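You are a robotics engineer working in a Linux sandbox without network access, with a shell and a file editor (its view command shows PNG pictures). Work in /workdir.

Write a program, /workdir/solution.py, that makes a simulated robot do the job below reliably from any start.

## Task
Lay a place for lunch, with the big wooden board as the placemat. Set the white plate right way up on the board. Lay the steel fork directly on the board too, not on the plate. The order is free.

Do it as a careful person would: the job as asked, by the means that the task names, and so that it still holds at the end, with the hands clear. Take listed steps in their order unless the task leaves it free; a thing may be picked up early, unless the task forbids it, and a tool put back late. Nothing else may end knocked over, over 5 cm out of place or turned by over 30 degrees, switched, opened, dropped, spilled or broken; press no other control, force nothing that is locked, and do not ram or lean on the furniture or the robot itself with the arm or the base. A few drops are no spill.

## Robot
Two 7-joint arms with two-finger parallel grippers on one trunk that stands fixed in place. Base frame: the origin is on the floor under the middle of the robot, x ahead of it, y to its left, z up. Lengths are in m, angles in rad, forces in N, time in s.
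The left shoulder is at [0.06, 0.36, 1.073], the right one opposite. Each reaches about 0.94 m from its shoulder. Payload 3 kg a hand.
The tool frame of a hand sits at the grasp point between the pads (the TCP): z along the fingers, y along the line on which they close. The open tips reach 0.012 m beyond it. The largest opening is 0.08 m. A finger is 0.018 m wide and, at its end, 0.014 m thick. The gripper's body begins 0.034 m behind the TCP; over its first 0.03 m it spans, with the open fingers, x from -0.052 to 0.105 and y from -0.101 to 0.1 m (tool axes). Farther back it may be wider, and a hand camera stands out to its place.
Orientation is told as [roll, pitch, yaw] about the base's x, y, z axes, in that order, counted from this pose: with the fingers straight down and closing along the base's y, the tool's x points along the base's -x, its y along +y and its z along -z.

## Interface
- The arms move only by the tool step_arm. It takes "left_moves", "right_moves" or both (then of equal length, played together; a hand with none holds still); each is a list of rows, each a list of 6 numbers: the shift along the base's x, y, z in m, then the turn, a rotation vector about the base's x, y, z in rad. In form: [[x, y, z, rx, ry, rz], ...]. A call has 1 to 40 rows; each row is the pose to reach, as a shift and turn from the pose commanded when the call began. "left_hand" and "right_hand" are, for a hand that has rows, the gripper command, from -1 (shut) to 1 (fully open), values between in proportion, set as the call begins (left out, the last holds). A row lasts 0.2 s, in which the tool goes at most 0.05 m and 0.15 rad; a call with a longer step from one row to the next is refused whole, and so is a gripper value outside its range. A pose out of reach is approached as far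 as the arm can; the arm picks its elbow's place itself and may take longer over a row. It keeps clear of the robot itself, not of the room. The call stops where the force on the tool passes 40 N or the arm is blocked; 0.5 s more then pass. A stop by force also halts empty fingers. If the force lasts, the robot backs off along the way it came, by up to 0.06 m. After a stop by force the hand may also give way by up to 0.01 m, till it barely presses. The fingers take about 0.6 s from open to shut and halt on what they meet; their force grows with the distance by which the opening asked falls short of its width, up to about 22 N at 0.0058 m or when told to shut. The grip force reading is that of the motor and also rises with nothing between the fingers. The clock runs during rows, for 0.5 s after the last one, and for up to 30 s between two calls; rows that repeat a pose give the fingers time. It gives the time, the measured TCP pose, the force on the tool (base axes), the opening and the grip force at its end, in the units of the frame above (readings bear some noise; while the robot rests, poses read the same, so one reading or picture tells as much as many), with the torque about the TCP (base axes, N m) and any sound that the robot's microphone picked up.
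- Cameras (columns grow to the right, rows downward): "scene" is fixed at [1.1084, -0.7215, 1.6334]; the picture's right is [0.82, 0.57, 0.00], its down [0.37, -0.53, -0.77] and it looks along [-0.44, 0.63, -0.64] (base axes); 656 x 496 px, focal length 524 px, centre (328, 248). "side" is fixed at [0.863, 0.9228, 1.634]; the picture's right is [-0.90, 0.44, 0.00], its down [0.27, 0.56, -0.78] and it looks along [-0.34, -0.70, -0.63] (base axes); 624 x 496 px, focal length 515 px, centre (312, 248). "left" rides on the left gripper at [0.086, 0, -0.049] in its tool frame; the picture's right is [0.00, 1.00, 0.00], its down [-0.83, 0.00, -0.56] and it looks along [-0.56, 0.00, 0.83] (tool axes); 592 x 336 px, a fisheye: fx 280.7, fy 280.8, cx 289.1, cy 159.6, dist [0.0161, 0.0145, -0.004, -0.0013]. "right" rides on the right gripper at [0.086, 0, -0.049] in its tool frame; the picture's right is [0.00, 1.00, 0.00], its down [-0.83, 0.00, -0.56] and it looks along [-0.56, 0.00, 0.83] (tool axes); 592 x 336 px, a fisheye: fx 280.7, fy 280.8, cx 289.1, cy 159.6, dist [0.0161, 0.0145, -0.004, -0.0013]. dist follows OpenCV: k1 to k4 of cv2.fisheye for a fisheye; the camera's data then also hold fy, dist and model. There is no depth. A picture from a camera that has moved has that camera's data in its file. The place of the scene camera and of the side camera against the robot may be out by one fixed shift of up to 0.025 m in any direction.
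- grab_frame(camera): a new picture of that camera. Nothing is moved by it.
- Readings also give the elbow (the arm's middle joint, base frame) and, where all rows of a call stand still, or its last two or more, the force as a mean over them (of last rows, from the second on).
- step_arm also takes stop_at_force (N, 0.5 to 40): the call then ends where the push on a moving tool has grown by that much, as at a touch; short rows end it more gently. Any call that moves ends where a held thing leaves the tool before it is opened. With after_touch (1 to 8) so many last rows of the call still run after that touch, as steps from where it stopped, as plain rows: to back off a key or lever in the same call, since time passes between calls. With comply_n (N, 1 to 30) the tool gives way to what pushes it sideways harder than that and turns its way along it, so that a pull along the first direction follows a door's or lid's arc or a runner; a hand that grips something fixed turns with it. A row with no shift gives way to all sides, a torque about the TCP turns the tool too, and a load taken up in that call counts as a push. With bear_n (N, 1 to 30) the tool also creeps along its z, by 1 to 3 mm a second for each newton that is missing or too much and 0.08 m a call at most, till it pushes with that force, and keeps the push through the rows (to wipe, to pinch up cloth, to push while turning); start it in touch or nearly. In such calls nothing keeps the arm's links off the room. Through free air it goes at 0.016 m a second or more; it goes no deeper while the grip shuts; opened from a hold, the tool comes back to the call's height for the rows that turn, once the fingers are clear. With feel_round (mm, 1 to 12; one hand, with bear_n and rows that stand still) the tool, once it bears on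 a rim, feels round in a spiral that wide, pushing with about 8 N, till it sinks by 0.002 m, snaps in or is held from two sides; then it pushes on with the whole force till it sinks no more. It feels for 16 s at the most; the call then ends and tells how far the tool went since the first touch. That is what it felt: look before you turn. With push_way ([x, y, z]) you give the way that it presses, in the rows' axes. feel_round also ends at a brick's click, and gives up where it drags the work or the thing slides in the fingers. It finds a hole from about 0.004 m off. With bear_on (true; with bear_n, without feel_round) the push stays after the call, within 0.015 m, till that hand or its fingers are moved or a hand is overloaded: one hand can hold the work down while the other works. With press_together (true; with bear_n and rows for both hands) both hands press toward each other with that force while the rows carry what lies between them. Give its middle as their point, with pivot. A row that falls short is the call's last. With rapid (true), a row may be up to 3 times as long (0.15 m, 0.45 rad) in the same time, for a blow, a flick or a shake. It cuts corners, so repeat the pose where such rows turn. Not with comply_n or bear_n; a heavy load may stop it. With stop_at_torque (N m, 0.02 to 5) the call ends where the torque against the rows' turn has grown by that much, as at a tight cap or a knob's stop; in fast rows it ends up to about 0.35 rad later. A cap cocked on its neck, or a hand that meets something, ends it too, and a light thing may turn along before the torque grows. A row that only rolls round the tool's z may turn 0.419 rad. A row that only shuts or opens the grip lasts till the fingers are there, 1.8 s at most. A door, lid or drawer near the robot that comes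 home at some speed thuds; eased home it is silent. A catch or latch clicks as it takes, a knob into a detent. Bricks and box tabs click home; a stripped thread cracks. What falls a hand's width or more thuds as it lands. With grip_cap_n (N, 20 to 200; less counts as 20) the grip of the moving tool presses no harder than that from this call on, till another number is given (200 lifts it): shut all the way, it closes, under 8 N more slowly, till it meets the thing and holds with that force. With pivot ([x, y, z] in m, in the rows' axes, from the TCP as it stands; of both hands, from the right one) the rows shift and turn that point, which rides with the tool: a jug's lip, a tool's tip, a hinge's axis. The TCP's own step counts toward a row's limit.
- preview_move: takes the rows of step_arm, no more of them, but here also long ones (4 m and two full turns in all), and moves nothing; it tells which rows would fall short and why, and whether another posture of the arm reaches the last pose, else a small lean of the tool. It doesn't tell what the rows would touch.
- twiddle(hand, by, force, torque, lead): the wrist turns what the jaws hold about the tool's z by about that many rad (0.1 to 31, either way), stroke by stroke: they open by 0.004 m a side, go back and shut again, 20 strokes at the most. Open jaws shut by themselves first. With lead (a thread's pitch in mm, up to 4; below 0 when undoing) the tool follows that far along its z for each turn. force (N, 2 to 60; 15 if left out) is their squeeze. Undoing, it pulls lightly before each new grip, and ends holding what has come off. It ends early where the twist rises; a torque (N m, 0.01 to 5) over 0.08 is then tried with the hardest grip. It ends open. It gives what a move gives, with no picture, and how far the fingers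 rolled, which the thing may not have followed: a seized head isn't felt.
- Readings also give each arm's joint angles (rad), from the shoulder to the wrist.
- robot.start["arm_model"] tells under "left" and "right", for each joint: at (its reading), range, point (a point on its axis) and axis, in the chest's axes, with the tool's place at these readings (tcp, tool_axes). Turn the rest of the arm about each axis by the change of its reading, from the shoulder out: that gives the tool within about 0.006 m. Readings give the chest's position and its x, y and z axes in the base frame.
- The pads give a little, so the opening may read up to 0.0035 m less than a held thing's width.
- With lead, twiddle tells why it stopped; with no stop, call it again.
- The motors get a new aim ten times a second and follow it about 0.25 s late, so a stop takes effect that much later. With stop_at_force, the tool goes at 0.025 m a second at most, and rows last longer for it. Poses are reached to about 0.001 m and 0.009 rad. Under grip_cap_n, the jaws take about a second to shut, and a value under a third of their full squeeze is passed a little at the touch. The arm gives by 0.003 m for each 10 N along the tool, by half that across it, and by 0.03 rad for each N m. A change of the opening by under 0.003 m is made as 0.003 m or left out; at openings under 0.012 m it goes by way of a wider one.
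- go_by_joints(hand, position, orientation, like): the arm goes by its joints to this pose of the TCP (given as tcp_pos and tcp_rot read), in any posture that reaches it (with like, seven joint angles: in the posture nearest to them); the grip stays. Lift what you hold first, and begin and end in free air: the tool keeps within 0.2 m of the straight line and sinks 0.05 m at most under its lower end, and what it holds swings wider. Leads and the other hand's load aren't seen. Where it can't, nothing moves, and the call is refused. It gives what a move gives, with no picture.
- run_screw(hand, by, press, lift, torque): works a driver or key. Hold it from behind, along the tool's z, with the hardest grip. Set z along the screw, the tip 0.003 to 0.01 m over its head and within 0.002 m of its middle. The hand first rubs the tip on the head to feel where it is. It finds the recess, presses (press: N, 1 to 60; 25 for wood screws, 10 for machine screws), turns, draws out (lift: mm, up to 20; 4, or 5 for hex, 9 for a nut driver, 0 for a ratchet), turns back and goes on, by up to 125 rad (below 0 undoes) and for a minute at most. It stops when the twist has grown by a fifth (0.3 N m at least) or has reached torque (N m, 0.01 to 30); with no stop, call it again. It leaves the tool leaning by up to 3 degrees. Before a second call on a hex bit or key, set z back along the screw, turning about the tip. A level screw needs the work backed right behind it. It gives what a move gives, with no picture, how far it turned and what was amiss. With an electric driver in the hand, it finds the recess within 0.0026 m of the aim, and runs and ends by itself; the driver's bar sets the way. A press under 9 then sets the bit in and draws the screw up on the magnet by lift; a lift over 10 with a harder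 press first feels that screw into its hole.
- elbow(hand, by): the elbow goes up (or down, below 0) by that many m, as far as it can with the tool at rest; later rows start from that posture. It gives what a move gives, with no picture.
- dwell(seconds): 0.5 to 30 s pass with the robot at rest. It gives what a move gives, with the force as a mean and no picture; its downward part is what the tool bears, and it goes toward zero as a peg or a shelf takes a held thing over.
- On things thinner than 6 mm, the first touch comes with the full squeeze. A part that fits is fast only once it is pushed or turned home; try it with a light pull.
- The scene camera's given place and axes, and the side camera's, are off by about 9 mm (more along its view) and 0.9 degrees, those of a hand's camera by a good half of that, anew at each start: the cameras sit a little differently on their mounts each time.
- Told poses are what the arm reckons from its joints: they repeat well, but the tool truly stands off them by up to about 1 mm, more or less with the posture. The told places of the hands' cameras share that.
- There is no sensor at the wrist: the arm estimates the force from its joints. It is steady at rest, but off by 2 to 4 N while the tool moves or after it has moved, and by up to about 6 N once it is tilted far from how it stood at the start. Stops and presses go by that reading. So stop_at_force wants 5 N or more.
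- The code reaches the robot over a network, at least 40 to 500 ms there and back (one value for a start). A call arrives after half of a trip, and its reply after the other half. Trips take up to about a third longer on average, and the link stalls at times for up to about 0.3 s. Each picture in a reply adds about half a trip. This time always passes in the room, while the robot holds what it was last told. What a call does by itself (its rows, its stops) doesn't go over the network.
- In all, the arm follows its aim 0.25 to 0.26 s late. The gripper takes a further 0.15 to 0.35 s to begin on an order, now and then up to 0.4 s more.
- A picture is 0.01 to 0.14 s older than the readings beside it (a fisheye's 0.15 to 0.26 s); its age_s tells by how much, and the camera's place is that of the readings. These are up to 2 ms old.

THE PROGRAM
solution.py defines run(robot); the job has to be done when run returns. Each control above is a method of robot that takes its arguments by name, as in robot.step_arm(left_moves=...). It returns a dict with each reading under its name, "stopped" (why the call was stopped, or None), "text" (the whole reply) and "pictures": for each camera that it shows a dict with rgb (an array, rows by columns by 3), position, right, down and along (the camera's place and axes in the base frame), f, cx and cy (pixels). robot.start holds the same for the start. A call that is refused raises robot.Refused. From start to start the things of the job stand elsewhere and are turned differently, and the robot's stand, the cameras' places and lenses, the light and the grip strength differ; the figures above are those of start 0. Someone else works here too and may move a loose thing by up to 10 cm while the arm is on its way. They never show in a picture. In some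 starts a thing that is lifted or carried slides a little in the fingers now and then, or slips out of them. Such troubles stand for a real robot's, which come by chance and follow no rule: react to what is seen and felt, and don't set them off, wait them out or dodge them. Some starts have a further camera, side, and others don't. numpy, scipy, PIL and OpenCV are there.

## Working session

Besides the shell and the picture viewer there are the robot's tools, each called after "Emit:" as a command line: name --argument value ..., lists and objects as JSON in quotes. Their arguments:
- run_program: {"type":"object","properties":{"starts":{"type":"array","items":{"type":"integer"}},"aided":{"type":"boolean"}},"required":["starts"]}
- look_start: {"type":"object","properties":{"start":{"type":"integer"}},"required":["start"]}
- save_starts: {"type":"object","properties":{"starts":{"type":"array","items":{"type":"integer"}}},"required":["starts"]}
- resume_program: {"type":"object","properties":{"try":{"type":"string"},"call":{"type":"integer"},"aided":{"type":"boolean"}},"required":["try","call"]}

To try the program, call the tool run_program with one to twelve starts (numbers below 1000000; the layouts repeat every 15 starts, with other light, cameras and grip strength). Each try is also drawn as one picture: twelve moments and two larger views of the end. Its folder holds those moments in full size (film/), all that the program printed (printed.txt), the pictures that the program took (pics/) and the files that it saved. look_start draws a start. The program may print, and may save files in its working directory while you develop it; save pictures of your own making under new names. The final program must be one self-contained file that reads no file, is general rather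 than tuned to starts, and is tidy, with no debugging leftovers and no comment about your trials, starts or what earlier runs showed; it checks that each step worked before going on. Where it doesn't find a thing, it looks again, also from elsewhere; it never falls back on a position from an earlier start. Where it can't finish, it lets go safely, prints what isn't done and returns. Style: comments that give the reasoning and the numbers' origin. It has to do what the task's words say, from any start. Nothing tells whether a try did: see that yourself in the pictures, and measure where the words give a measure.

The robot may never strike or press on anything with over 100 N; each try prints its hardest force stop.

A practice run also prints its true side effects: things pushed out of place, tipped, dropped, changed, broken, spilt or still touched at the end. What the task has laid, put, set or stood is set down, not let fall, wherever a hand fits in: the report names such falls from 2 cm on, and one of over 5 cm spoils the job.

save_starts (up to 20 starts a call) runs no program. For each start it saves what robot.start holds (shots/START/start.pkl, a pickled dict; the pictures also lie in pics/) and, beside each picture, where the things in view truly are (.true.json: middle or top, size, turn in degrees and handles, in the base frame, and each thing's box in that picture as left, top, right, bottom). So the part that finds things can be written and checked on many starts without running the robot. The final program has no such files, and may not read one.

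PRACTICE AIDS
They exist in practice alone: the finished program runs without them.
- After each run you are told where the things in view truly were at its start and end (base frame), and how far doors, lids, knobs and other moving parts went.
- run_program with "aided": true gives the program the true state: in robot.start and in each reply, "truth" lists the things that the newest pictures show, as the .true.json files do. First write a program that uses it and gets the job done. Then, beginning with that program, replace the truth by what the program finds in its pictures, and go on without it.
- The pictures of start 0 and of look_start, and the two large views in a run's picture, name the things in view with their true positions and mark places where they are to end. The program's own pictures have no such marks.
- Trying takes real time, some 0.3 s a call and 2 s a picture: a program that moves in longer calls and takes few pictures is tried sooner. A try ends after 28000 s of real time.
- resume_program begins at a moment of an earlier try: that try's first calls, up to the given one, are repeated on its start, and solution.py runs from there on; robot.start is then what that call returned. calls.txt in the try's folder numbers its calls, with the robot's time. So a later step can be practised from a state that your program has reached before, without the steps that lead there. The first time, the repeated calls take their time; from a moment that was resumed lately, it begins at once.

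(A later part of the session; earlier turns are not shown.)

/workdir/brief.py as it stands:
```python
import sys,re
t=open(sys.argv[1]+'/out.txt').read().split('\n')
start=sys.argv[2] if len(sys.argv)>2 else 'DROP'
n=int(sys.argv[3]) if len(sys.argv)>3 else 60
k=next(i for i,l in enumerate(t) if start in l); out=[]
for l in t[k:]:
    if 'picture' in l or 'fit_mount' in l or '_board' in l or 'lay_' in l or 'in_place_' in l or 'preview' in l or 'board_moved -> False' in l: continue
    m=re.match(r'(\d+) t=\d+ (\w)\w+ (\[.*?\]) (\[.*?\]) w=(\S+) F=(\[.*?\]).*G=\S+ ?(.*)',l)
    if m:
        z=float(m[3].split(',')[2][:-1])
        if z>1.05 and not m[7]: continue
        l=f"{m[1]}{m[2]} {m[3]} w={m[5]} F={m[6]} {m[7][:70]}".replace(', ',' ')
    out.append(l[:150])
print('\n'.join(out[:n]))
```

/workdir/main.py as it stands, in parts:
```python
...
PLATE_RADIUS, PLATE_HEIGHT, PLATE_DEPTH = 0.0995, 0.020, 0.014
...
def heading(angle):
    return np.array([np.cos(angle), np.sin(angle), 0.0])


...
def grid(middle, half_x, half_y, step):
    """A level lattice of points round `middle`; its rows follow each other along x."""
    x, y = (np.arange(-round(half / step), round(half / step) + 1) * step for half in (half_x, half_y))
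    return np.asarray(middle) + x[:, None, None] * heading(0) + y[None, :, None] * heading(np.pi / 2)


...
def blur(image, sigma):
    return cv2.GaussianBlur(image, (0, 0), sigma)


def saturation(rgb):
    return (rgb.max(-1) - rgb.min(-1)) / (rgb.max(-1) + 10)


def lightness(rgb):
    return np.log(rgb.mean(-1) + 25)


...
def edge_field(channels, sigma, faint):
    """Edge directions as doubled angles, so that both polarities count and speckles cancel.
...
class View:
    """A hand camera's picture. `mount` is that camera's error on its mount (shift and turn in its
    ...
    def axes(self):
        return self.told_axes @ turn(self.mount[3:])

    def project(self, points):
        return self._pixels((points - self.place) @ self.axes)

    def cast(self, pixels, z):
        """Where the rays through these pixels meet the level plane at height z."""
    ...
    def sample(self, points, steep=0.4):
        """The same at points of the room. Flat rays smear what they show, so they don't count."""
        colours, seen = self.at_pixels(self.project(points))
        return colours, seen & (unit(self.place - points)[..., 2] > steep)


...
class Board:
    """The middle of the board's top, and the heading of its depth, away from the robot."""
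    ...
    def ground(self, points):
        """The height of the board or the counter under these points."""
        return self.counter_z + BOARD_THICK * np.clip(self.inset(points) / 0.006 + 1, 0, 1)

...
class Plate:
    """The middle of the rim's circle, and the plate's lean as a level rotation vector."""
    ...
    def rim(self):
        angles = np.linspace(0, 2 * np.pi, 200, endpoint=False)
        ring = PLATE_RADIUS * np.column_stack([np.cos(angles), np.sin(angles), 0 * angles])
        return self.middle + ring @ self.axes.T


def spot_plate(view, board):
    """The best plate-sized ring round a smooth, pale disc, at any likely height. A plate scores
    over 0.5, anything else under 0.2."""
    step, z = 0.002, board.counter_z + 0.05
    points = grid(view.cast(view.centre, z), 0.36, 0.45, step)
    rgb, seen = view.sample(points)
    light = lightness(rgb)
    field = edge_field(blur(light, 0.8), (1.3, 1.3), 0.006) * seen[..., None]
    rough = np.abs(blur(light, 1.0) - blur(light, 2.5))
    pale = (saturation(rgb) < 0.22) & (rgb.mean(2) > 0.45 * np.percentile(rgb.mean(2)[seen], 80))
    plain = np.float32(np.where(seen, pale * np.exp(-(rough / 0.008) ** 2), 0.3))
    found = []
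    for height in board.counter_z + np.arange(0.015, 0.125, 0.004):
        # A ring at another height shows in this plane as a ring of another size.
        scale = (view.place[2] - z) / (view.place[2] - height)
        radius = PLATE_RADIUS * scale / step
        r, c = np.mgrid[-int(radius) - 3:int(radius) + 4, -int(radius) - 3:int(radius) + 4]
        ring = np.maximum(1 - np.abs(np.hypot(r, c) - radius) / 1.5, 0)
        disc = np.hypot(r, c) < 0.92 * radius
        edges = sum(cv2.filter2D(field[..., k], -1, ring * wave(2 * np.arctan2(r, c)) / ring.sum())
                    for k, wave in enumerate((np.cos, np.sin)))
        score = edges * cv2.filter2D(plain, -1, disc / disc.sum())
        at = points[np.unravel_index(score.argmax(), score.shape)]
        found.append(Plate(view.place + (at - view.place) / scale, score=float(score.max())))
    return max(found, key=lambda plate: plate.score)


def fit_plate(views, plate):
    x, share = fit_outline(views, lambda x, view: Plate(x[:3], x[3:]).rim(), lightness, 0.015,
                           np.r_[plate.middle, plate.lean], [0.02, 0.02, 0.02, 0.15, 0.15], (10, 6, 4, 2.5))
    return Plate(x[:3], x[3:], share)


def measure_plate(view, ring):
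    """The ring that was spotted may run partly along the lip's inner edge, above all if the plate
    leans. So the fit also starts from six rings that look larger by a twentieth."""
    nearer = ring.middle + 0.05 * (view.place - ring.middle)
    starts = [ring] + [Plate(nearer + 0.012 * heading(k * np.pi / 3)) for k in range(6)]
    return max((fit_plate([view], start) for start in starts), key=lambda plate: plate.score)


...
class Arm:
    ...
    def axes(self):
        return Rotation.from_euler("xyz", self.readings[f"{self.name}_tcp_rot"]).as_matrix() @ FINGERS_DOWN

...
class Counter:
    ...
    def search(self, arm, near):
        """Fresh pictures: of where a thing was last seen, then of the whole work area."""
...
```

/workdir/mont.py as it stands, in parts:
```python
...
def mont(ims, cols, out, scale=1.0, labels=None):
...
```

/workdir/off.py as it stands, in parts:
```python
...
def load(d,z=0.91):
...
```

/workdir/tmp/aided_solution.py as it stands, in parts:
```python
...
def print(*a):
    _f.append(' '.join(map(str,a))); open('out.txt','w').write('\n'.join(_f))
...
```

View /workdir/runs/021_start205/film.png

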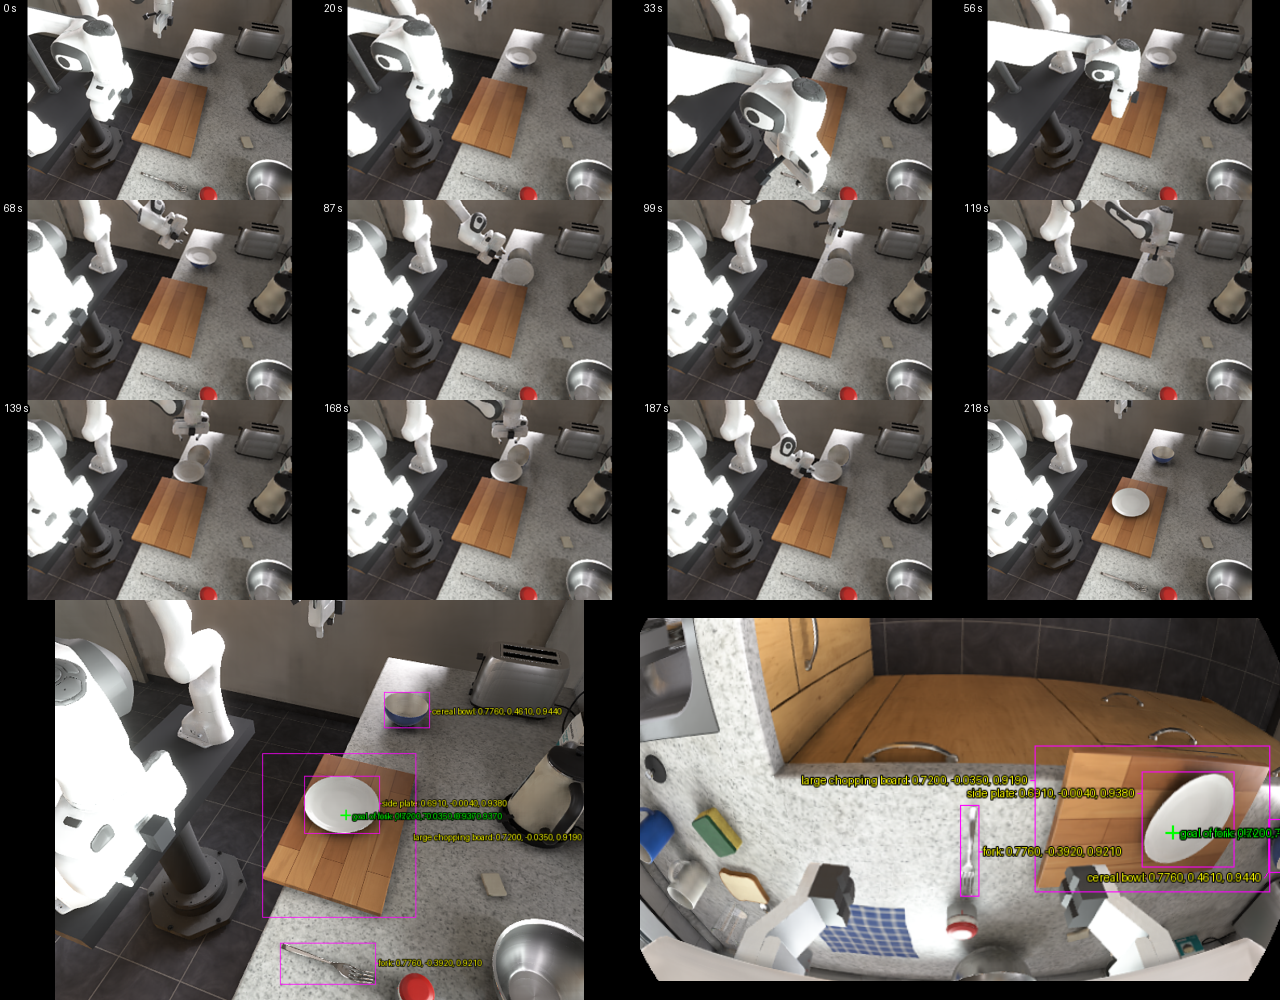

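View /workdir/runs/021_start209/film.png

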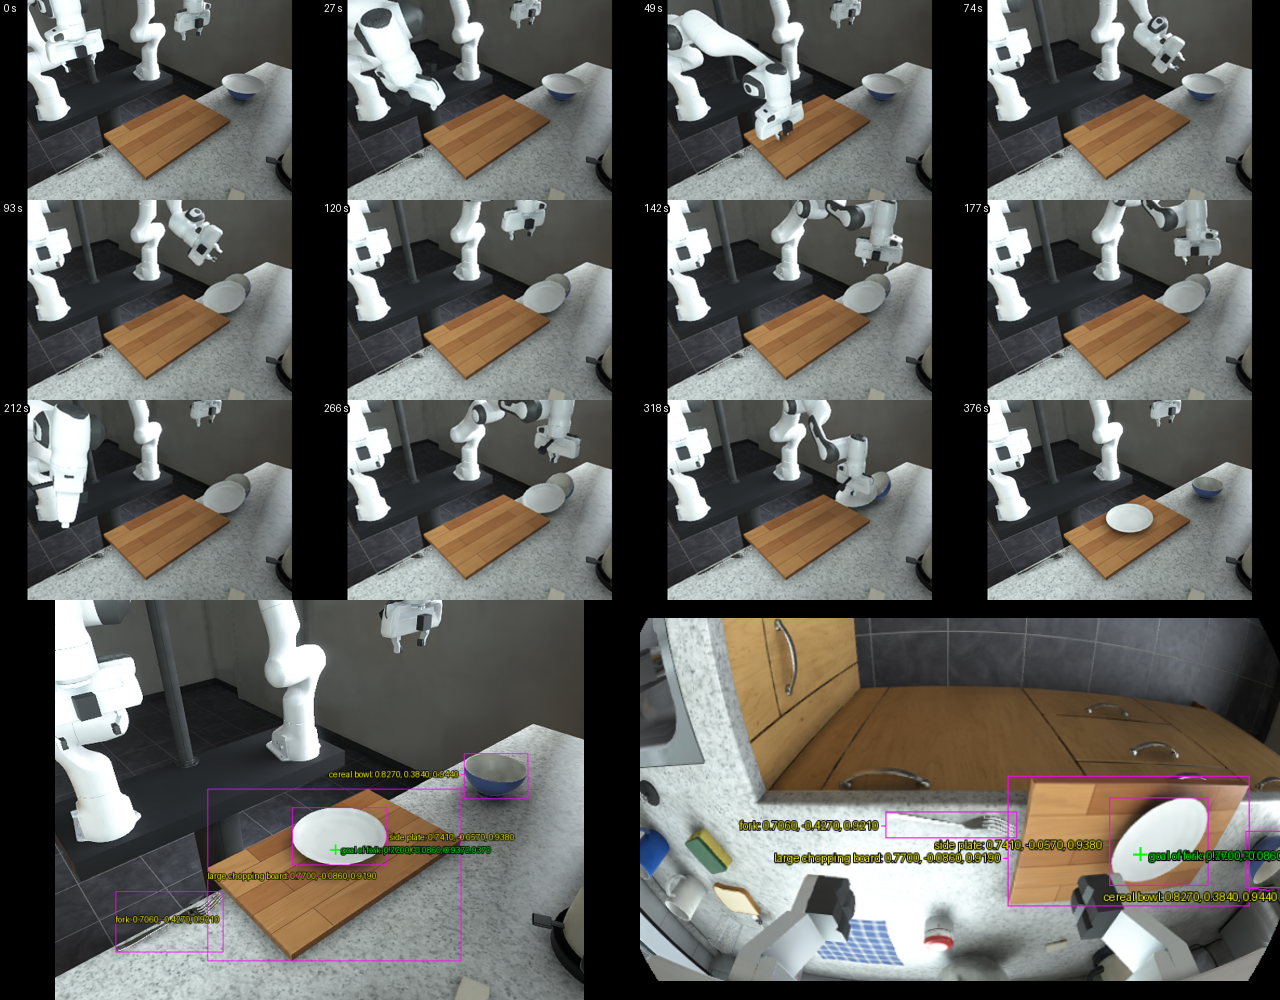

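```bash
cd /workdir && for d in runs/*/; do if [ -f $d/out.txt ] && ! grep -q DROP $d/out.txt; then n=$(grep -c "place_plate -> False\|lay_plate -> False" $d/out.txt); m=$(grep -c "place_fork -> False\|lay_fork -> False" $d/out.txt); if [ "$n$m" != "00" ]; then echo $d plate=$n fork=$m; fi; fi; done; ls runs | wc -l; ls runs | cut -c1-3 | uniq -c | tr '\n' ' '
```

```text
runs/006_start200/ plate=7 fork=0
runs/008_start201/ plate=6 fork=0
runs/008_start202/ plate=0 fork=1
runs/008_start205/ plate=7 fork=0
runs/011_start207/ plate=6 fork=0
runs/011_start208/ plate=6 fork=0
runs/011_start210/ plate=2 fork=1
runs/011_start211/ plate=6 fork=0
runs/011_start212/ plate=3 fork=1
runs/011_start214/ plate=6 fork=0
runs/012_start218/ plate=1 fork=0
runs/012_start219/ plate=1 fork=0
runs/012_start220/ plate=0 fork=3
runs/012_start222/ plate=0 fork=2
runs/012_start224/ plate=0 fork=5
runs/012_start225/ plate=0 fork=3
runs/012_start226/ plate=1 fork=0
runs/013_start227/ plate=3 fork=0
runs/013_start228/ plate=8 fork=0
runs/013_start229/ plate=6 fork=0
runs/013_start230/ plate=8 fork=0
runs/013_start231/ plate=2 fork=0
runs/013_start232/ plate=8 fork=0
runs/015_start241/ plate=1 fork=2
runs/015_start242/ plate=2 fork=2
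runs/015_start243/ plate=1 fork=1
runs/015_start244/ plate=1 fork=2
runs/015_start245/ plate=1 fork=1
runs/015_start246/ plate=1 fork=3
runs/015_start247/ plate=1 fork=1
runs/015_start248/ plate=1 fork=1
runs/019_start269/ plate=1 fork=1
runs/019_start270/ plate=1 fork=4
runs/020_start271/ plate=1 fork=2
runs/020_start272/ plate=1 fork=1
runs/020_start273/ plate=1 fork=1
runs/020_start274/ plate=1 fork=1
runs/020_start275/ plate=1 fork=3
runs/020_start276/ plate=1 fork=3
runs/020_start277/ plate=1 fork=1
runs/020_start278/ plate=1 fork=1
runs/020_start279/ plate=1 fork=1
runs/020_start280/ plate=1 fork=2
runs/020_start281/ plate=1 fork=4
runs/020_start282/ plate=4 fork=1
114
      1 002       1 003       6 004      12 005       1 006       1 007       6 008       1 009       1 010       8 011      12 012       6 013       8 014       8 015       8 016       6 017       6 018       2 019      12 020       8 021 
```

```bash
cd /workdir && python brief.py runs/020_start282 "pick_plate -> True" 14; python brief.py runs/021_start209 DROP 70; cat mont.py
```

```text
  pick_plate -> True 
49l [0.6845 0.3253 1.0456] w=0.005 F=[1.7 -1.9 -3.1] 
50l [0.6463 0.1555 1.0469] w=0.0 F=[1.2 -1.4 1.7] stopped in row 10 (left hand): the held thing left the tool; the comma
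STOP clock: 86.2; left_tcp_pos: [0.6463, 0.1555, 1.0469]; left_tcp_rot: [1.085, 0.0, -1.55]; left_wrist_force: [1.2, -1.4, 1.7]; left_ft_torque: [0.03
  place_plate -> False 
  spot_plate -> Plate([0.7346 0.1528 0.9455] [0. 0.] s=0.70) 
  measure_plate -> Plate([0.7324 0.1687 0.9428] [-0.265 -0.007] s=1.00) 
60l [0.7125 0.1651 1.0215] w=0.0 F=[1.6 0.0 -1.3] 
61l [0.7124 0.1648 0.9659] w=0.0 F=[2.0 0.6 -0.1] 
62l [0.7122 0.165 0.9426] w=0.0 F=[2.0 1.5 0.0] stopped in row 10 (left hand): the force on the tool changed
  touch_down -> True due 0.9411 at 0.9426
63l [0.6913 0.1655 0.9425] w=0.0 F=[2.5 3.7 6.7] 
  draw_it -> None 
  pick_plate -> False 
  DROP
  spot_plate -> Plate([0.8254 0.2591 0.9369] [0. 0.] s=0.26) 
  measure_plate -> Plate([0.8255 0.2627 0.9356] [-0.111  0.1  ] s=0.75) 
  spot_plate -> Plate([0.8333 0.2521 0.9249] [0. 0.] s=0.55) 
  spot_plate -> Plate([0.8229 0.2576 0.9369] [0. 0.] s=0.26) 
  measure_plate -> Plate([0.8194 0.2739 0.9481] [0.019 0.134] s=0.73) 
  spot_plate -> Plate([0.8294 0.2405 0.9329] [0. 0.] s=0.34) 
  spot_plate -> Plate([0.8096 0.2373 0.9249] [0. 0.] s=0.32) 
  measure_plate -> Plate([0.8123 0.2486 0.9404] [ 0.142 -0.036] s=0.63) 
  spot_plate -> Plate([0.8417 0.2571 0.9249] [0. 0.] s=0.51) 
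  spot_plate -> Plate([0.8206 0.2547 0.9329] [0. 0.] s=0.26) 
  measure_plate -> Plate([0.8111 0.2652 0.9466] [0.087 0.044] s=0.75) 
  spot_plate -> Plate([0.821  0.2434 0.9249] [0. 0.] s=0.47) 
  spot_plate -> Plate([0.8019 0.2355 0.9249] [0. 0.] s=0.29) 
  measure_plate -> Plate([0.8021 0.2422 0.9518] [ 0.326 -0.018] s=0.73) 
  spot_plate -> Plate([0.8258 0.2364 0.9249] [0. 0.] s=0.17) 
  spot_plate -> Plate([0.8057 0.2469 0.9289] [0. 0.] s=0.23) 
  spot_plate -> Plate([1.0131 0.1232 0.9249] [0. 0.] s=0.19) 
  spot_plate -> Plate([0.8285 0.2518 0.9289] [0. 0.] s=0.38) 
  spot_plate -> Plate([0.8243 0.2586 0.9369] [0. 0.] s=0.26) 
  measure_plate -> Plate([0.822  0.2635 0.9324] [-0.058  0.025] s=0.69) 
  spot_plate -> Plate([0.815  0.2196 0.9289] [0. 0.] s=0.21) 
  spot_plate -> Plate([0.8403 0.2706 0.9369] [0. 0.] s=0.44) 
  spot_plate -> Plate([0.8339 0.2549 0.9329] [0. 0.] s=0.21) 
  measure_plate -> Plate([0.8326 0.2563 0.9257] [-0.03  -0.089] s=0.67) 
  spot_plate -> Plate([0.7795 0.2289 0.9329] [0. 0.] s=0.34) 
  spot_plate -> Plate([0.8281 0.2433 0.9249] [0. 0.] s=0.33) 
  measure_plate -> Plate([0.8356 0.271  0.9365] [-0.099  0.11 ] s=0.67) 
  spot_plate -> Plate([ 0.8098 -0.4279  0.9249] [0. 0.] s=0.09) 
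  spot_plate -> Plate([ 0.7896 -0.4993  0.9969] [0. 0.] s=0.15) 
  spot_plate -> Plate([ 0.7617 -0.4956  1.0089] [0. 0.] s=0.14) 
  spot_plate -> Plate([ 0.7439 -0.5937  1.0329] [0. 0.] s=0.20) 
  spot_plate -> Plate([ 0.7765 -0.4921  1.0289] [0. 0.] s=0.15) 
  spot_plate -> Plate([ 0.564  -0.7509  0.9529] [0. 0.] s=0.12) 
  spot_plate -> Plate([0.7934 0.2259 0.9369] [0. 0.] s=0.19) 
  spot_plate -> Plate([0.8229 0.2604 0.9409] [0. 0.] s=0.25) 
  measure_plate -> Plate([0.8264 0.2637 0.9391] [ 0.014 -0.03 ] s=0.67) 
  spot_plate -> Plate([0.8301 0.2524 0.9289] [0. 0.] s=0.56) 
  spot_plate -> Plate([0.8268 0.2563 0.9329] [0. 0.] s=0.26) 
  measure_plate -> Plate([0.8203 0.2728 0.9411] [-0.062  0.04 ] s=0.77) 
181l [0.7998 0.2717 1.0205] w=0.0 F=[2.9 0.2 0.8] 
182l [0.7998 0.2723 0.9643] w=0.0 F=[1.4 0.4 -0.7] 
183l [0.8006 0.272 0.9601] w=0.0 F=[1.2 -0.1 -0.1] stopped in row 4 (left hand): the force on the tool changed 
184l [0.8001 0.2722 0.9596] w=0.0 F=[0.5 -0.6 0.1] stopped in row 4 (left hand): the force on the tool changed 
  touch_down -> False due 0.9399 at 0.9596
  draw_it -> None 
  pick_plate -> False 
  spot_plate -> Plate([0.8025 0.2373 0.9249] [0. 0.] s=0.33) 
  measure_plate -> Plate([0.7937 0.2456 0.9475] [ 0.242 -0.053] s=0.76) 
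192l [0.7747 0.2489 1.0255] w=0.0 F=[0.3 0.6 -1.1] 
193l [0.7743 0.2492 0.9692] w=0.0 F=[2.0 0.1 0.4] 
194l [0.7744 0.2493 0.9507] w=0.0 F=[0.8 -1.4 -0.7] stopped in row 8 (left hand): the force on the tool changed 
  touch_down -> True due 0.9449 at 0.9507
195l [0.7319 0.2494 0.9388] w=0.0 F=[5.9 -0.9 7.5] 
  draw_it -> None 
  pick_plate -> False 
  spot_plate -> Plate([0.7812 0.2362 0.9249] [0. 0.] s=0.53) 
  measure_plate -> Plate([0.7703 0.2396 0.9423] [ 0.218 -0.103] s=1.00) 
203l [0.7516 0.2424 1.0182] w=0.0 F=[1.7 1.2 -0.8] 
204l [0.7516 0.2428 0.9638] w=0.0 F=[1.1 1.1 0.4] 
205l [0.7518 0.2427 0.9413] w=0.0 F=[1.9 0.5 -0.6] stopped in row 9 (left hand): the force on the tool changed 
  touch_down -> True due 0.9386 at 0.9413
206l [0.7315 0.2432 0.9405] w=0.0 F=[6.6 0.2 6.4] 
  draw_it -> None 
  pick_plate -> False 
  spot_plate -> Plate([0.7612 0.2358 0.9249] [0. 0.] s=0.56) 
  measure_plate -> Plate([0.7504 0.2393 0.9418] [ 0.196 -0.114] s=0.99) 
214l [0.6212 0.2224 1.0483] w=0.0396 F=[2.3 1.1 -0.8] 
  fit_plate -> Plate([0.7503 0.239  0.9412] [ 0.196 -0.114] s=0.99) 
  fit_plate -> Plate([0.75   0.239  0.9413] [ 0.199 -0.112] s=1.00) 
import cv2, numpy as np, sys
def mont(ims, cols, out, scale=1.0, labels=None):
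    ims=[cv2.imread(i) if isinstance(i,str) else i for i in ims]
    if scale!=1: ims=[cv2.resize(i,None,fx=scale,fy=scale,interpolation=cv2.INTER_AREA if scale<1 else cv2.INTER_CUBIC) for i in ims]
    h=max(i.shape[0] for i in ims); w=max(i.shape[1] for i in ims)
    rows=(len(ims)+cols-1)//cols
    M=np.zeros((rows*h,cols*w,3),np.uint8)
    for k,i in enumerate(ims):
        if i.ndim==2: i=cv2.cvtColor(i,cv2.COLOR_GRAY2BGR)
        r,c=divmod(k,cols); M[r*h:r*h+i.shape[0],c*w:c*w+i.shape[1]]=i
        if labels: cv2.putText(M,str(labels[k]),(c*w+4,r*h+16),0,0.55,(0,255,255),2)
    cv2.imwrite(out,M)
if __name__=='__main__':
    mont(sys.argv[4:],int(sys.argv[2]),sys.argv[1],float(sys.argv[3]),labels=[a.split('/')[-1][:14] if 'shots' not in a else a.split('/')[1] for a in sys.argv[4:]])
```

```bash
cd /workdir && python - <<'E'
import glob,re,os
n=0
for d in sorted(glob.glob('runs/*/')):
    if not os.path.exists(d+'out.txt'): continue
    t=open(d+'out.txt').read().split('\n')
    forced=any('DROP' in l for l in t)
    n+= not forced
    for i,l in enumerate(t):
        if 'held thing left' in l and not l.startswith('STOP'):
            m=re.match(r'(\d+) t=(\d+) (\w+) (\[.*?\]) (\[.*?\])',l)
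            rot=eval(m[5]); kind='PLATE' if abs(rot[0])>0.8 else 'fork'
            k=max(j for j in range(i) if re.search(r'pick_(plate|fork) -> True',t[j])) if any(re.search(r'pick_(plate|fork) -> True',x) for x in t[:i]) else None
            if k:
                p=re.match(r'(\d+) t=(\d+) (\w+) (\[.*?\])',t[k-1])
                print(d[5:-1],'forced' if forced else '',kind,'calls since grip',int(m[1])-int(p[1]),'dt',int(m[2])-int(p[2]),p[4],'->',m[4])
            else: print(d,kind,m[4])
print(n,'unforced logged runs')
E
```

```text
Traceback (most recent call last):
  File "<stdin>", line 11, in <module>
TypeError: 'NoneType' object is not subscriptable
```

```bash
cd /workdir && python - <<'E'
import glob,re,os
n=0
pat=r'(\d+) t=([\d.]+) (\w+) (\[.*?\]) (\[.*?\])'
for d in sorted(glob.glob('runs/*/')):
    if not os.path.exists(d+'out.txt'): continue
    t=open(d+'out.txt').read().split('\n')
    forced=any('DROP' in l for l in t)
    n+= not forced
    for i,l in enumerate(t):
        if 'held thing left' in l and not l.startswith('STOP'):
            m=re.match(pat,l)
            if not m: print(d,'??',l[:150]); continue
            rot=eval(m[5]); kind='PLATE' if abs(rot[0])>0.8 else 'fork'
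            ks=[j for j in range(i) if re.search(r'pick_(plate|fork) -> True',t[j])]
            if ks and re.match(pat,t[ks[-1]-1]):
                p=re.match(pat,t[ks[-1]-1])
                print(d[5:-1],'forced' if forced else '',kind,'calls since grip',int(m[1])-int(p[1]),'dt',float(m[2])-float(p[2]),p[4],'->',m[4])
            else: print(d,kind,m[4])
print(n,'unforced logged runs')
E
```

```text
runs/005_start107/ ?? t=75.4 right [0.7453, -0.3397, 0.9812] [0.002, -0.005, -0.46] F [0.6, -0.9, 1.6] T [-0.09, -0.14, 0.08] w 0.0 30.3 stop stopped in row 6 (right hand):
012_start220  fork calls since grip 50 dt 68.0 [0.6857, 0.3711, 0.9877] -> [0.732, -0.2461, 0.9998]
012_start222  fork calls since grip 32 dt 61.0 [0.686, 0.3213, 0.9861] -> [0.791, -0.4943, 0.9784]
012_start224  fork calls since grip 48 dt 77.0 [0.735, 0.3239, 0.9873] -> [0.7153, -0.5455, 0.9755]
012_start224  fork calls since grip 73 dt 110.0 [0.735, 0.3239, 0.9873] -> [0.7153, -0.551, 0.9642]
012_start225  fork calls since grip 47 dt 70.0 [0.7362, 0.3735, 0.9869] -> [0.7623, -0.5065, 0.9695]
015_start246  fork calls since grip 1 dt 2.0 [0.8026, -0.5638, 0.9221] -> [0.8022, -0.5636, 0.9864]
016_start252 forced fork calls since grip 2 dt 4.0 [0.8238, -0.476, 0.925] -> [0.8014, -0.4212, 0.9896]
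017_start260 forced fork calls since grip 2 dt 3.0 [0.7222, -0.2545, 0.9416] -> [0.7035, -0.2187, 0.989]
017_start261 forced fork calls since grip 1 dt 1.0 [0.7112, -0.385, 0.9226] -> [0.7107, -0.385, 0.9686]
017_start262 forced fork calls since grip 3 dt 6.0 [0.6564, -0.347, 0.9234] -> [0.617, -0.2319, 0.9764]
018_start263 forced fork calls since grip 1 dt 1.0 [0.6468, -0.2587, 0.9409] -> [0.6458, -0.259, 0.9889]
018_start265 forced fork calls since grip 2 dt 4.0 [0.7475, -0.3933, 0.9236] -> [0.727, -0.2608, 0.9902]
018_start267 forced fork calls since grip 2 dt 5.0 [0.7914, -0.4895, 0.923] -> [0.755, -0.3838, 0.9901]
018_start267 forced fork calls since grip 1 dt 1.0 [0.7128, -0.4027, 0.923] -> [0.7133, -0.4027, 0.9685]
019_start270  fork calls since grip 1 dt 1.0 [0.7632, -0.4259, 0.9234] -> [0.7627, -0.4258, 0.9896]
020_start275  fork calls since grip 2 dt 6.0 [0.6713, -0.4859, 0.9227] -> [0.6693, -0.3566, 0.9874]
020_start276  fork calls since grip 2 dt 4.0 [0.8009, -0.5621, 0.9238] -> [0.7557, -0.4198, 0.9891]
020_start281  fork calls since grip 1 dt 2.0 [0.6899, -0.5304, 0.9236] -> [0.6903, -0.5308, 0.9886]
020_start282  PLATE calls since grip 2 dt 4.0 [0.6843, 0.3252, 0.9866] -> [0.6463, 0.1555, 1.0469]
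67 unforced logged runs
```

```bash
cd /workdir && grep -n "picture\|measure_plate\|DROP\|fit_mount" runs/021_start201/out.txt | sed -n 1,50p | cut -c1-170; cat data.py | head -40; cat t25.py | head -40
```

```text
2:4 picture 0 left
4:8 picture 1 left
7:13 picture 2 left
8:  fit_mount -> (np.float64(0.9006454820723202), 395) 3 pairs [ 0.0047  0.0037 -0.0001 -0.0113  0.0041 -0.0003]
9:  fit_mount -> (np.float64(0.9006421189184297), 415) 3 pairs [ 0.0048  0.0037 -0.0001 -0.0113  0.0041 -0.0002]
12:18 picture 3 right
14:22 picture 4 right
17:27 picture 5 right
18:  fit_mount -> (np.float64(0.9080654995866394), 705) 3 pairs [ 0.0005  0.0018 -0.0002 -0.0007 -0.0133  0.0014]
19:  fit_mount -> (np.float64(0.9082972122463912), 723) 3 pairs [ 0.0005  0.0019 -0.0004 -0.0007 -0.0135  0.0013]
21:  fit_mount -> (np.float64(0.9044696395592886), 415) 3 pairs [ 0.0053  0.0048 -0.0034 -0.0115  0.0029  0.0023]
22:  fit_mount -> (np.float64(0.9044696931500646), 722) 3 pairs [ 0.001   0.0008  0.003  -0.0004 -0.0146  0.0039]
29:  fit_mount -> (np.float64(0.9101999340604481), 414) 3 pairs [ 0.0059  0.0065 -0.0083 -0.0118  0.0012  0.006 ]
30:  fit_mount -> (np.float64(0.9101999865170683), 723) 3 pairs [ 0.0003  0.0025 -0.0021 -0.0008 -0.0129 -0.    ]
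42:38 picture 6 left
44:  measure_plate -> Plate([0.7717 0.3471 0.992 ] [0.001 0.011] s=0.96) 
49:42 picture 7 left
50:  fit_mount -> (np.float64(0.910199908742296), 513) 6 pairs [ 0.0057  0.0065 -0.0081 -0.012   0.0019  0.0051]
54:45 picture 8 left
55:  fit_mount -> (np.float64(0.9101999243049801), 560) 8 pairs [ 0.0057  0.0065 -0.0081 -0.012   0.002   0.0051]
66:  DROP
69:58 picture 9 left
71:  measure_plate -> Plate([0.7899 0.3585 0.9165] [-0.049  0.011] s=0.89) 
73:62 picture 10 left
76:66 picture 11 left
78:  measure_plate -> Plate([0.7739 0.3368 0.9151] [ 0.004 -0.049] s=0.85) 
80:70 picture 12 left
83:74 picture 13 left
86:78 picture 14 left
88:  measure_plate -> Plate([0.78   0.3445 0.91  ] [ 0.    -0.048] s=0.87) 
90:82 picture 15 left
94:87 picture 16 left
97:91 picture 17 left
100:95 picture 18 left
102:  measure_plate -> Plate([0.7652 0.2966 0.9284] [-0.099 -0.166] s=0.89) 
114:106 picture 19 left
116:  measure_plate -> Plate([0.759  0.1895 0.9301] [-0.013  0.001] s=0.96) 
128:117 picture 20 left
130:  measure_plate -> Plate([0.6954 0.1908 0.9307] [-0.012  0.006] s=0.91) 
135:121 picture 21 left
136:  fit_mount -> (np.float64(0.9101999243048652), 560) 8 pairs [ 0.0057  0.0065 -0.0081 -0.012   0.002   0.0051]
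140:124 picture 22 left
141:  fit_mount -> (np.float64(0.9101999243048646), 560) 8 pairs [ 0.0057  0.0065 -0.0081 -0.012   0.002   0.0051]
160:141 picture 23 left
162:  measure_plate -> Plate([ 0.6919 -0.0544  0.9489] [-0.016  0.004] s=1.00) 
165:145 picture 24 left
168:150 picture 25 right
171:155 picture 26 left
174:160 picture 27 right
177:165 picture 28 left
import pickle,glob,numpy as np
from lib0 import *
def logs(pat='runs/00[45]_*'):
    for d in sorted(glob.glob(pat)):
        yield d.split('/')[1], pickle.load(open(d+'/log.pkl','rb'))
def T(e,name):
    for t in e['truth'] or []:
        if t['name']==name: return t
def pose(e,h):
    s=e['state']; return np.array(s[h+'_tcp_pos']), Rot.from_euler('xyz', s[h+'_tcp_rot']).as_matrix() @ R0
def views(L,M,tags,mounts):
    return [M.View(e['cam'],e['pic'],mounts[e['cam']],e['state'].get(e['cam']+'_grip_width')) for t in tags for e in [x for x in L if x['tag']==t][:1]]
import numpy as np, main as M
def need(position,axes,side=1):
    """shoulder-to-wrist distance at best"""
    hub=position-0.207*axes[:,2]-np.array([0.06,side*0.36,1.073])
    along=hub@axes[:,2]; lat=np.linalg.norm(hub-along*axes[:,2])
    return np.hypot(along,lat-0.088)
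def pose(l,out,z=0.91):
    x,y,d,tw,p=l
    axes=M.hand_axes(tw,p*M.heading(tw+np.pi/2)-out*M.heading(np.pi/2))
    return np.array([x,y,z])-axes@(M.CAMERA_PLACE+d*M.CAMERA_AXES[:,2]),axes
if __name__=='__main__':
  for l in M.LOOKOUTS+[(0.75, 0.38, 0.34, 1.1, 0.3), (0.75, 0.42, 0.34, -1.1, 0.3),(0.76, 0.38, 0.33, 1.2, 0.25), (0.76, 0.42, 0.33, -1.2, 0.25)]:
    print(l,[round(need(*pose(l,o)),3) for o in (0,0.2,0.4)],np.round(pose(l,0)[0],3))
  for x in (0.8,0.83,0.85,0.87): print(x,round(need(np.array([x,0.55,0.922]),M.FINGERS_DOWN),3),round(need(np.array([x,0.55,1.02]),M.FINGERS_DOWN),3))
```

```bash
cd /workdir && cat > t26.py <<'E'
"""Offline: the close looks at dropped plates, with the mounts that the runs had."""
import pickle,re,glob,numpy as np,cv2,importlib,sys
import main as M
from mont import mont
def cases(pats=('runs/021_*','runs/014_*')):
    for pat in pats:
      for d in sorted(glob.glob(pat)):
        L=pickle.load(open(d+'/log.pkl','rb')); t=open(d+'/out.txt').read().split('\n')
        mounts={}; cam=None; board=None; drop=False; pic=None; last=[]
        for i,l in enumerate(t):
            m=re.match(r'\d+ picture (\d+) (\w+)',l)
            if m: pic,cam=int(m[1]),m[2]
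            if 'fit_mount' in l:
                v=np.array(re.search(r'pairs \[(.*)\]',l)[1].split(),float); last.append(v)
            if 'DROP' in l: drop=True; mount=last[-1]
            m=re.search(r'spot_board -> Board\(\[(.*?)\] (\S+)',l)
            if m and not drop: board=M.Board(np.array(m[1].split(),float),float(m[2]))
            if 'pick_plate' in l and drop: break
            if drop and 'measure_plate' in l and cam=='left':
                yield d[5:],pic,M.View(L[pic]['pic'],mount,L[pic]['opening']),board,l
def draw(v,plates):
    im=np.clip(v.rgb[...,::-1],0,255).astype(np.uint8).copy()
    for p,c in plates:
        for q in v.project(p.rim())[::3]: cv2.circle(im,tuple(int(round(x)) for x in q),1,c,-1)
    return im
if __name__=='__main__':
    ims=[];lab=[];seen={}
    for name,pic,v,b,l in cases():
        seen[name]=seen.get(name,0)+1
        if seen[name]>1: continue
        r=M.spot_plate(v,b); p=M.measure_plate(v,r)
        print(name,pic,np.round(r.middle,3),round(r.score,2),np.round(p.middle,3),np.round(p.lean,2),round(p.score,2))
        ims.append(draw(v,[(p,(0,0,255))])[:,90:500]); lab.append(name[1:3]+name[-4:])
    mont(ims,4,'tmp/m.png',0.85,lab)
E
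python t26.py
```

```text
021_start201 9 [0.781 0.367 0.925] 0.15 [0.79  0.358 0.915] [-0.06  0.  ] 0.92
021_start203 9 [0.774 0.367 0.993] 0.68 [0.775 0.377 0.994] [-0.12  0.04] 0.93
021_start205 9 [0.792 0.303 0.925] 0.36 [0.795 0.308 0.937] [0.11 0.04] 0.68
021_start207 9 [0.792 0.259 0.929] 0.33 [0.784 0.251 0.953] [0.23 0.08] 0.76
021_start209 9 [0.825 0.259 0.937] 0.26 [0.826 0.263 0.936] [-0.11  0.1 ] 0.75
021_start211 9 [0.701 0.174 0.941] 0.33 [0.702 0.177 0.954] [ 0.13 -0.02] 0.79
021_start213 9 [0.718 0.162 0.941] 0.72 [0.715 0.179 0.941] [-0.24 -0.01] 1.0
021_start215 9 [0.675 0.235 0.945] 0.65 [0.675 0.241 0.94 ] [-0.2  -0.01] 0.92
014_start233 9 [0.73  0.197 0.957] 0.71 [0.732 0.206 0.946] [-0.31 -0.  ] 1.0
014_start234 10 [0.773 0.113 0.934] 0.66 [0.77  0.123 0.949] [-0.01  0.01] 0.94
014_start235 9 [0.777 0.392 0.989] 0.73 [0.775 0.395 0.992] [-0.03 -0.01] 0.97
014_start236 11 [0.731 0.185 0.949] 0.78 [0.729 0.206 0.946] [-0.32  0.  ] 1.0
014_start237 9 [0.777 0.352 0.99 ] 0.71 [0.776 0.355 0.995] [ 0.01 -0.  ] 0.98
014_start238 9 [0.696 0.241 0.925] 0.35 [0.697 0.248 0.941] [ 0.13 -0.07] 0.58
014_start239 9 [0.775 0.184 0.941] 0.69 [0.777 0.195 0.939] [-0.21  0.01] 0.96
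014_start240 9 [0.78  0.239 0.925] 0.58 [0.776 0.255 0.937] [-0.14 -0.01] 0.94
```

View /workdir/tmp/m.png

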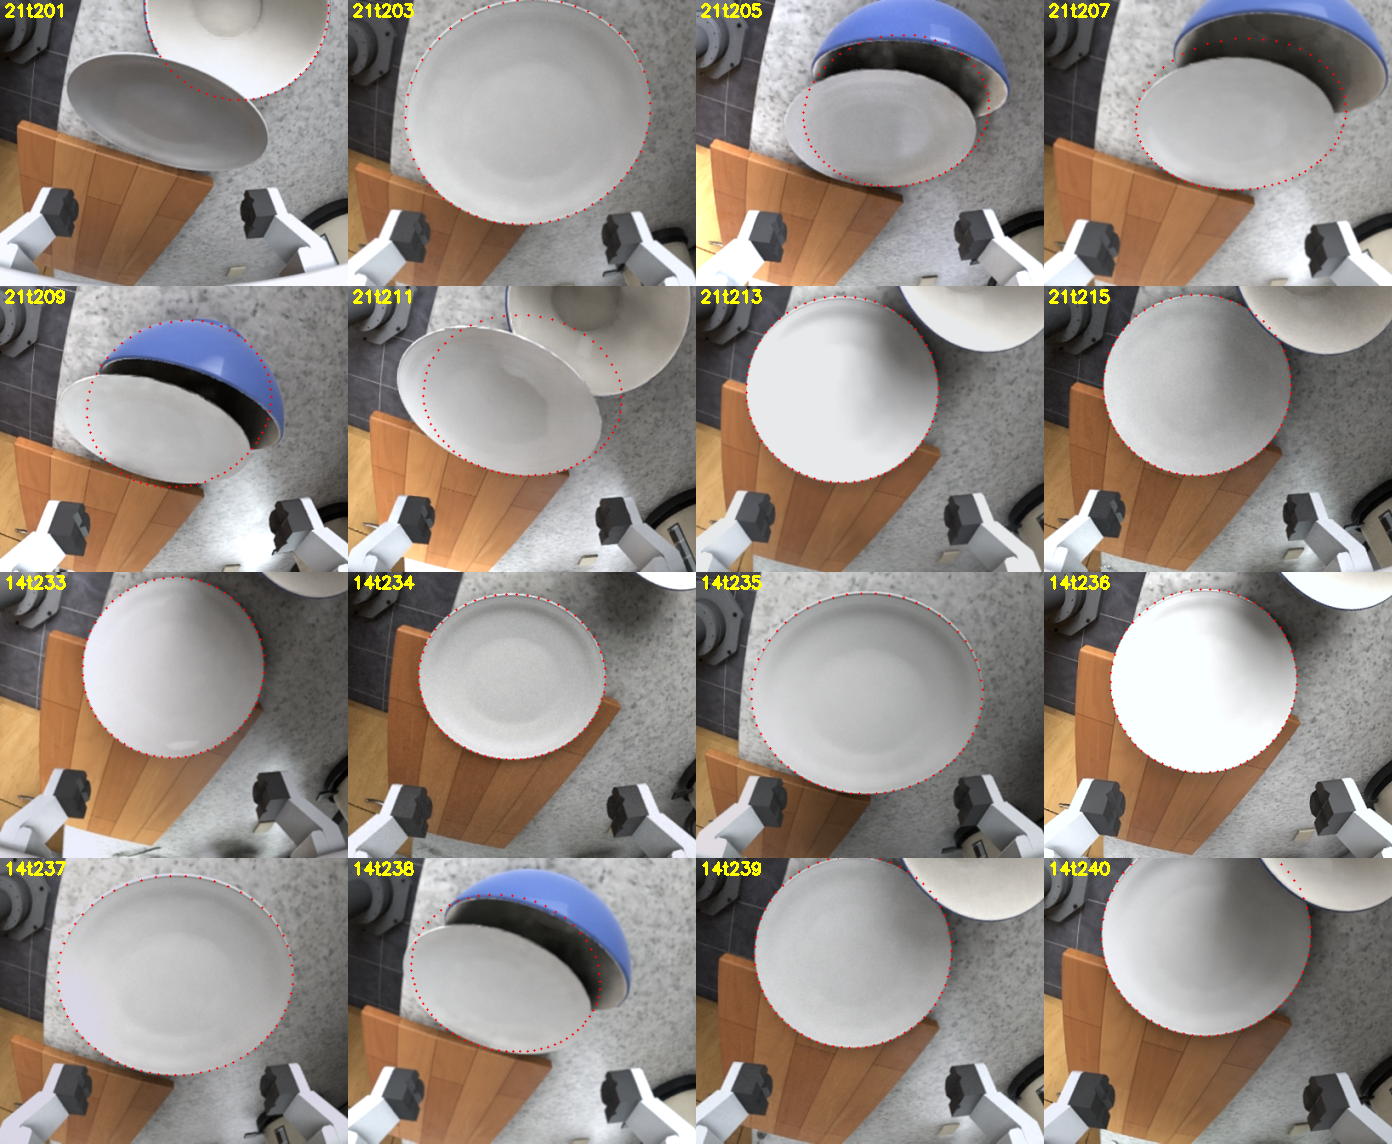

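```bash
cd /workdir && cp main.py tmp/main_v7.py && python - <<'E'
s=open('main.py').read()
old=s[s.index('def spot_plate(view, board):'):s.index('def fit_plate(views, plate):')]
new='''def spot_plate(view, board, lean=(0.0, 0.0)):
    """The best plate-sized ring with this lean round a smooth, pale disc, at any likely height.
    A plate scores over 0.5, anything else under 0.2."""
    step, plane = 0.002, Plate(view.cast(view.centre, board.counter_z + 0.05), lean)
    points = plane.middle + grid([0, 0, 0], 0.36, 0.45, step) @ plane.axes.T
    distance = (view.place - plane.middle) @ plane.axes[:, 2]
    rgb, seen = view.sample(points)
    light = lightness(rgb)
    field = edge_field(blur(light, 0.8), (1.3, 1.3), 0.006) * seen[..., None]
    rough = np.abs(blur(light, 1.0) - blur(light, 2.5))
    pale = (saturation(rgb) < 0.22) & (rgb.mean(2) > 0.45 * np.percentile(rgb.mean(2)[seen], 80))
    plain = np.float32(np.where(seen, pale * np.exp(-(rough / 0.008) ** 2), 0.3))
    found = []
    for height in np.arange(-0.035, 0.075, 0.004):
        # A ring over or under this plane shows in it as a ring of another size.
        scale = distance / (distance - height)
        radius = PLATE_RADIUS * scale / step
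        r, c = np.mgrid[-int(radius) - 3:int(radius) + 4, -int(radius) - 3:int(radius) + 4]
        ring = np.maximum(1 - np.abs(np.hypot(r, c) - radius) / 1.5, 0)
        disc = np.hypot(r, c) < 0.92 * radius
        edges = sum(cv2.filter2D(field[..., k], -1, ring * wave(2 * np.arctan2(r, c)) / ring.sum())
                    for k, wave in enumerate((np.cos, np.sin)))
        score = edges * cv2.filter2D(plain, -1, disc / disc.sum())
        at = points[np.unravel_index(score.argmax(), score.shape)]
        found.append(Plate(view.place + (at - view.place) / scale, lean, float(score.max())))
    return max(found, key=lambda plate: plate.score)


'''
s=s.replace(old,new).replace('Plate(nearer + 0.012 * heading(k * np.pi / 3))','Plate(nearer + 0.012 * heading(k * np.pi / 3), ring.lean)')
open('main.py','w').write(s)
E
cat > t27.py <<'E'
from t26 import *
import time
ims=[];lab=[];seen={}
for name,pic,v,b,l in cases():
    if name[-3:] not in ('201','205','207','209','211','238','213','240'): continue
    seen[name]=seen.get(name,0)+1
    if seen[name]>2: continue
    print(name,pic); res=[]
    for lean in (0,0.3,0.45,0.6,0.75):
        t=time.time(); r=M.spot_plate(v,b,(lean,0)); p=M.measure_plate(v,r); rim=p.rim()
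        print('   ',lean,np.round(r.middle,3),round(r.score,2),np.round(p.middle,3),np.round(p.lean,2),round(p.score,2),'low',round((rim[:,2]-b.ground(rim)).min(),3),round(time.time()-t,1))
        res.append((r.score,p))
    p=max(res,key=lambda x:x[0])[1]
    ims.append(draw(v,[(p,(0,0,255))])[:,90:500]); lab.append(name[1:3]+name[-4:])
mont(ims,4,'tmp/m.png',0.85,lab)
E
python t27.py
```

```text
021_start201 9
    0 [0.781 0.367 0.925] 0.15 [0.79  0.358 0.915] [-0.06  0.  ] 0.92 low -0.0 0.9
    0.3 [0.794 0.193 0.916] 0.21 [0.761 0.216 0.954] [ 0.54 -0.07] 0.84 low -0.026 0.8
    0.45 [0.8   0.188 0.907] 0.4 [0.788 0.197 0.924] [ 0.49 -0.04] 0.76 low -0.052 0.8
    0.6 [0.756 0.224 0.97 ] 0.46 [0.752 0.223 0.964] [ 0.57 -0.09] 0.95 low -0.019 1.0Traceback (most recent call last):
  File "/workdir/t27.py", line 10, in <module>
    t=time.time(); r=M.spot_plate(v,b,(lean,0)); p=M.measure_plate(v,r); rim=p.rim()
                     ~~~~~~~~~~~~^^^^^^^^^^^^^^
  File "/workdir/main.py", line 379, in spot_plate
    r, c = np.mgrid[-int(radius) - 3:int(radius) + 4, -int(radius) - 3:int(radius) + 4]
           ~~~~~~~~^^^^^^^^^^^^^^^^^^^^^^^^^^^^^^^^^^^^^^^^^^^^^^^^^^^^^^^^^^^^^^^^^^^^
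    nn = _nx.indices(size, typ)
    res = empty((N,) + dimensions, dtype=dtype)
ValueError: negative dimensions are not allowed
```

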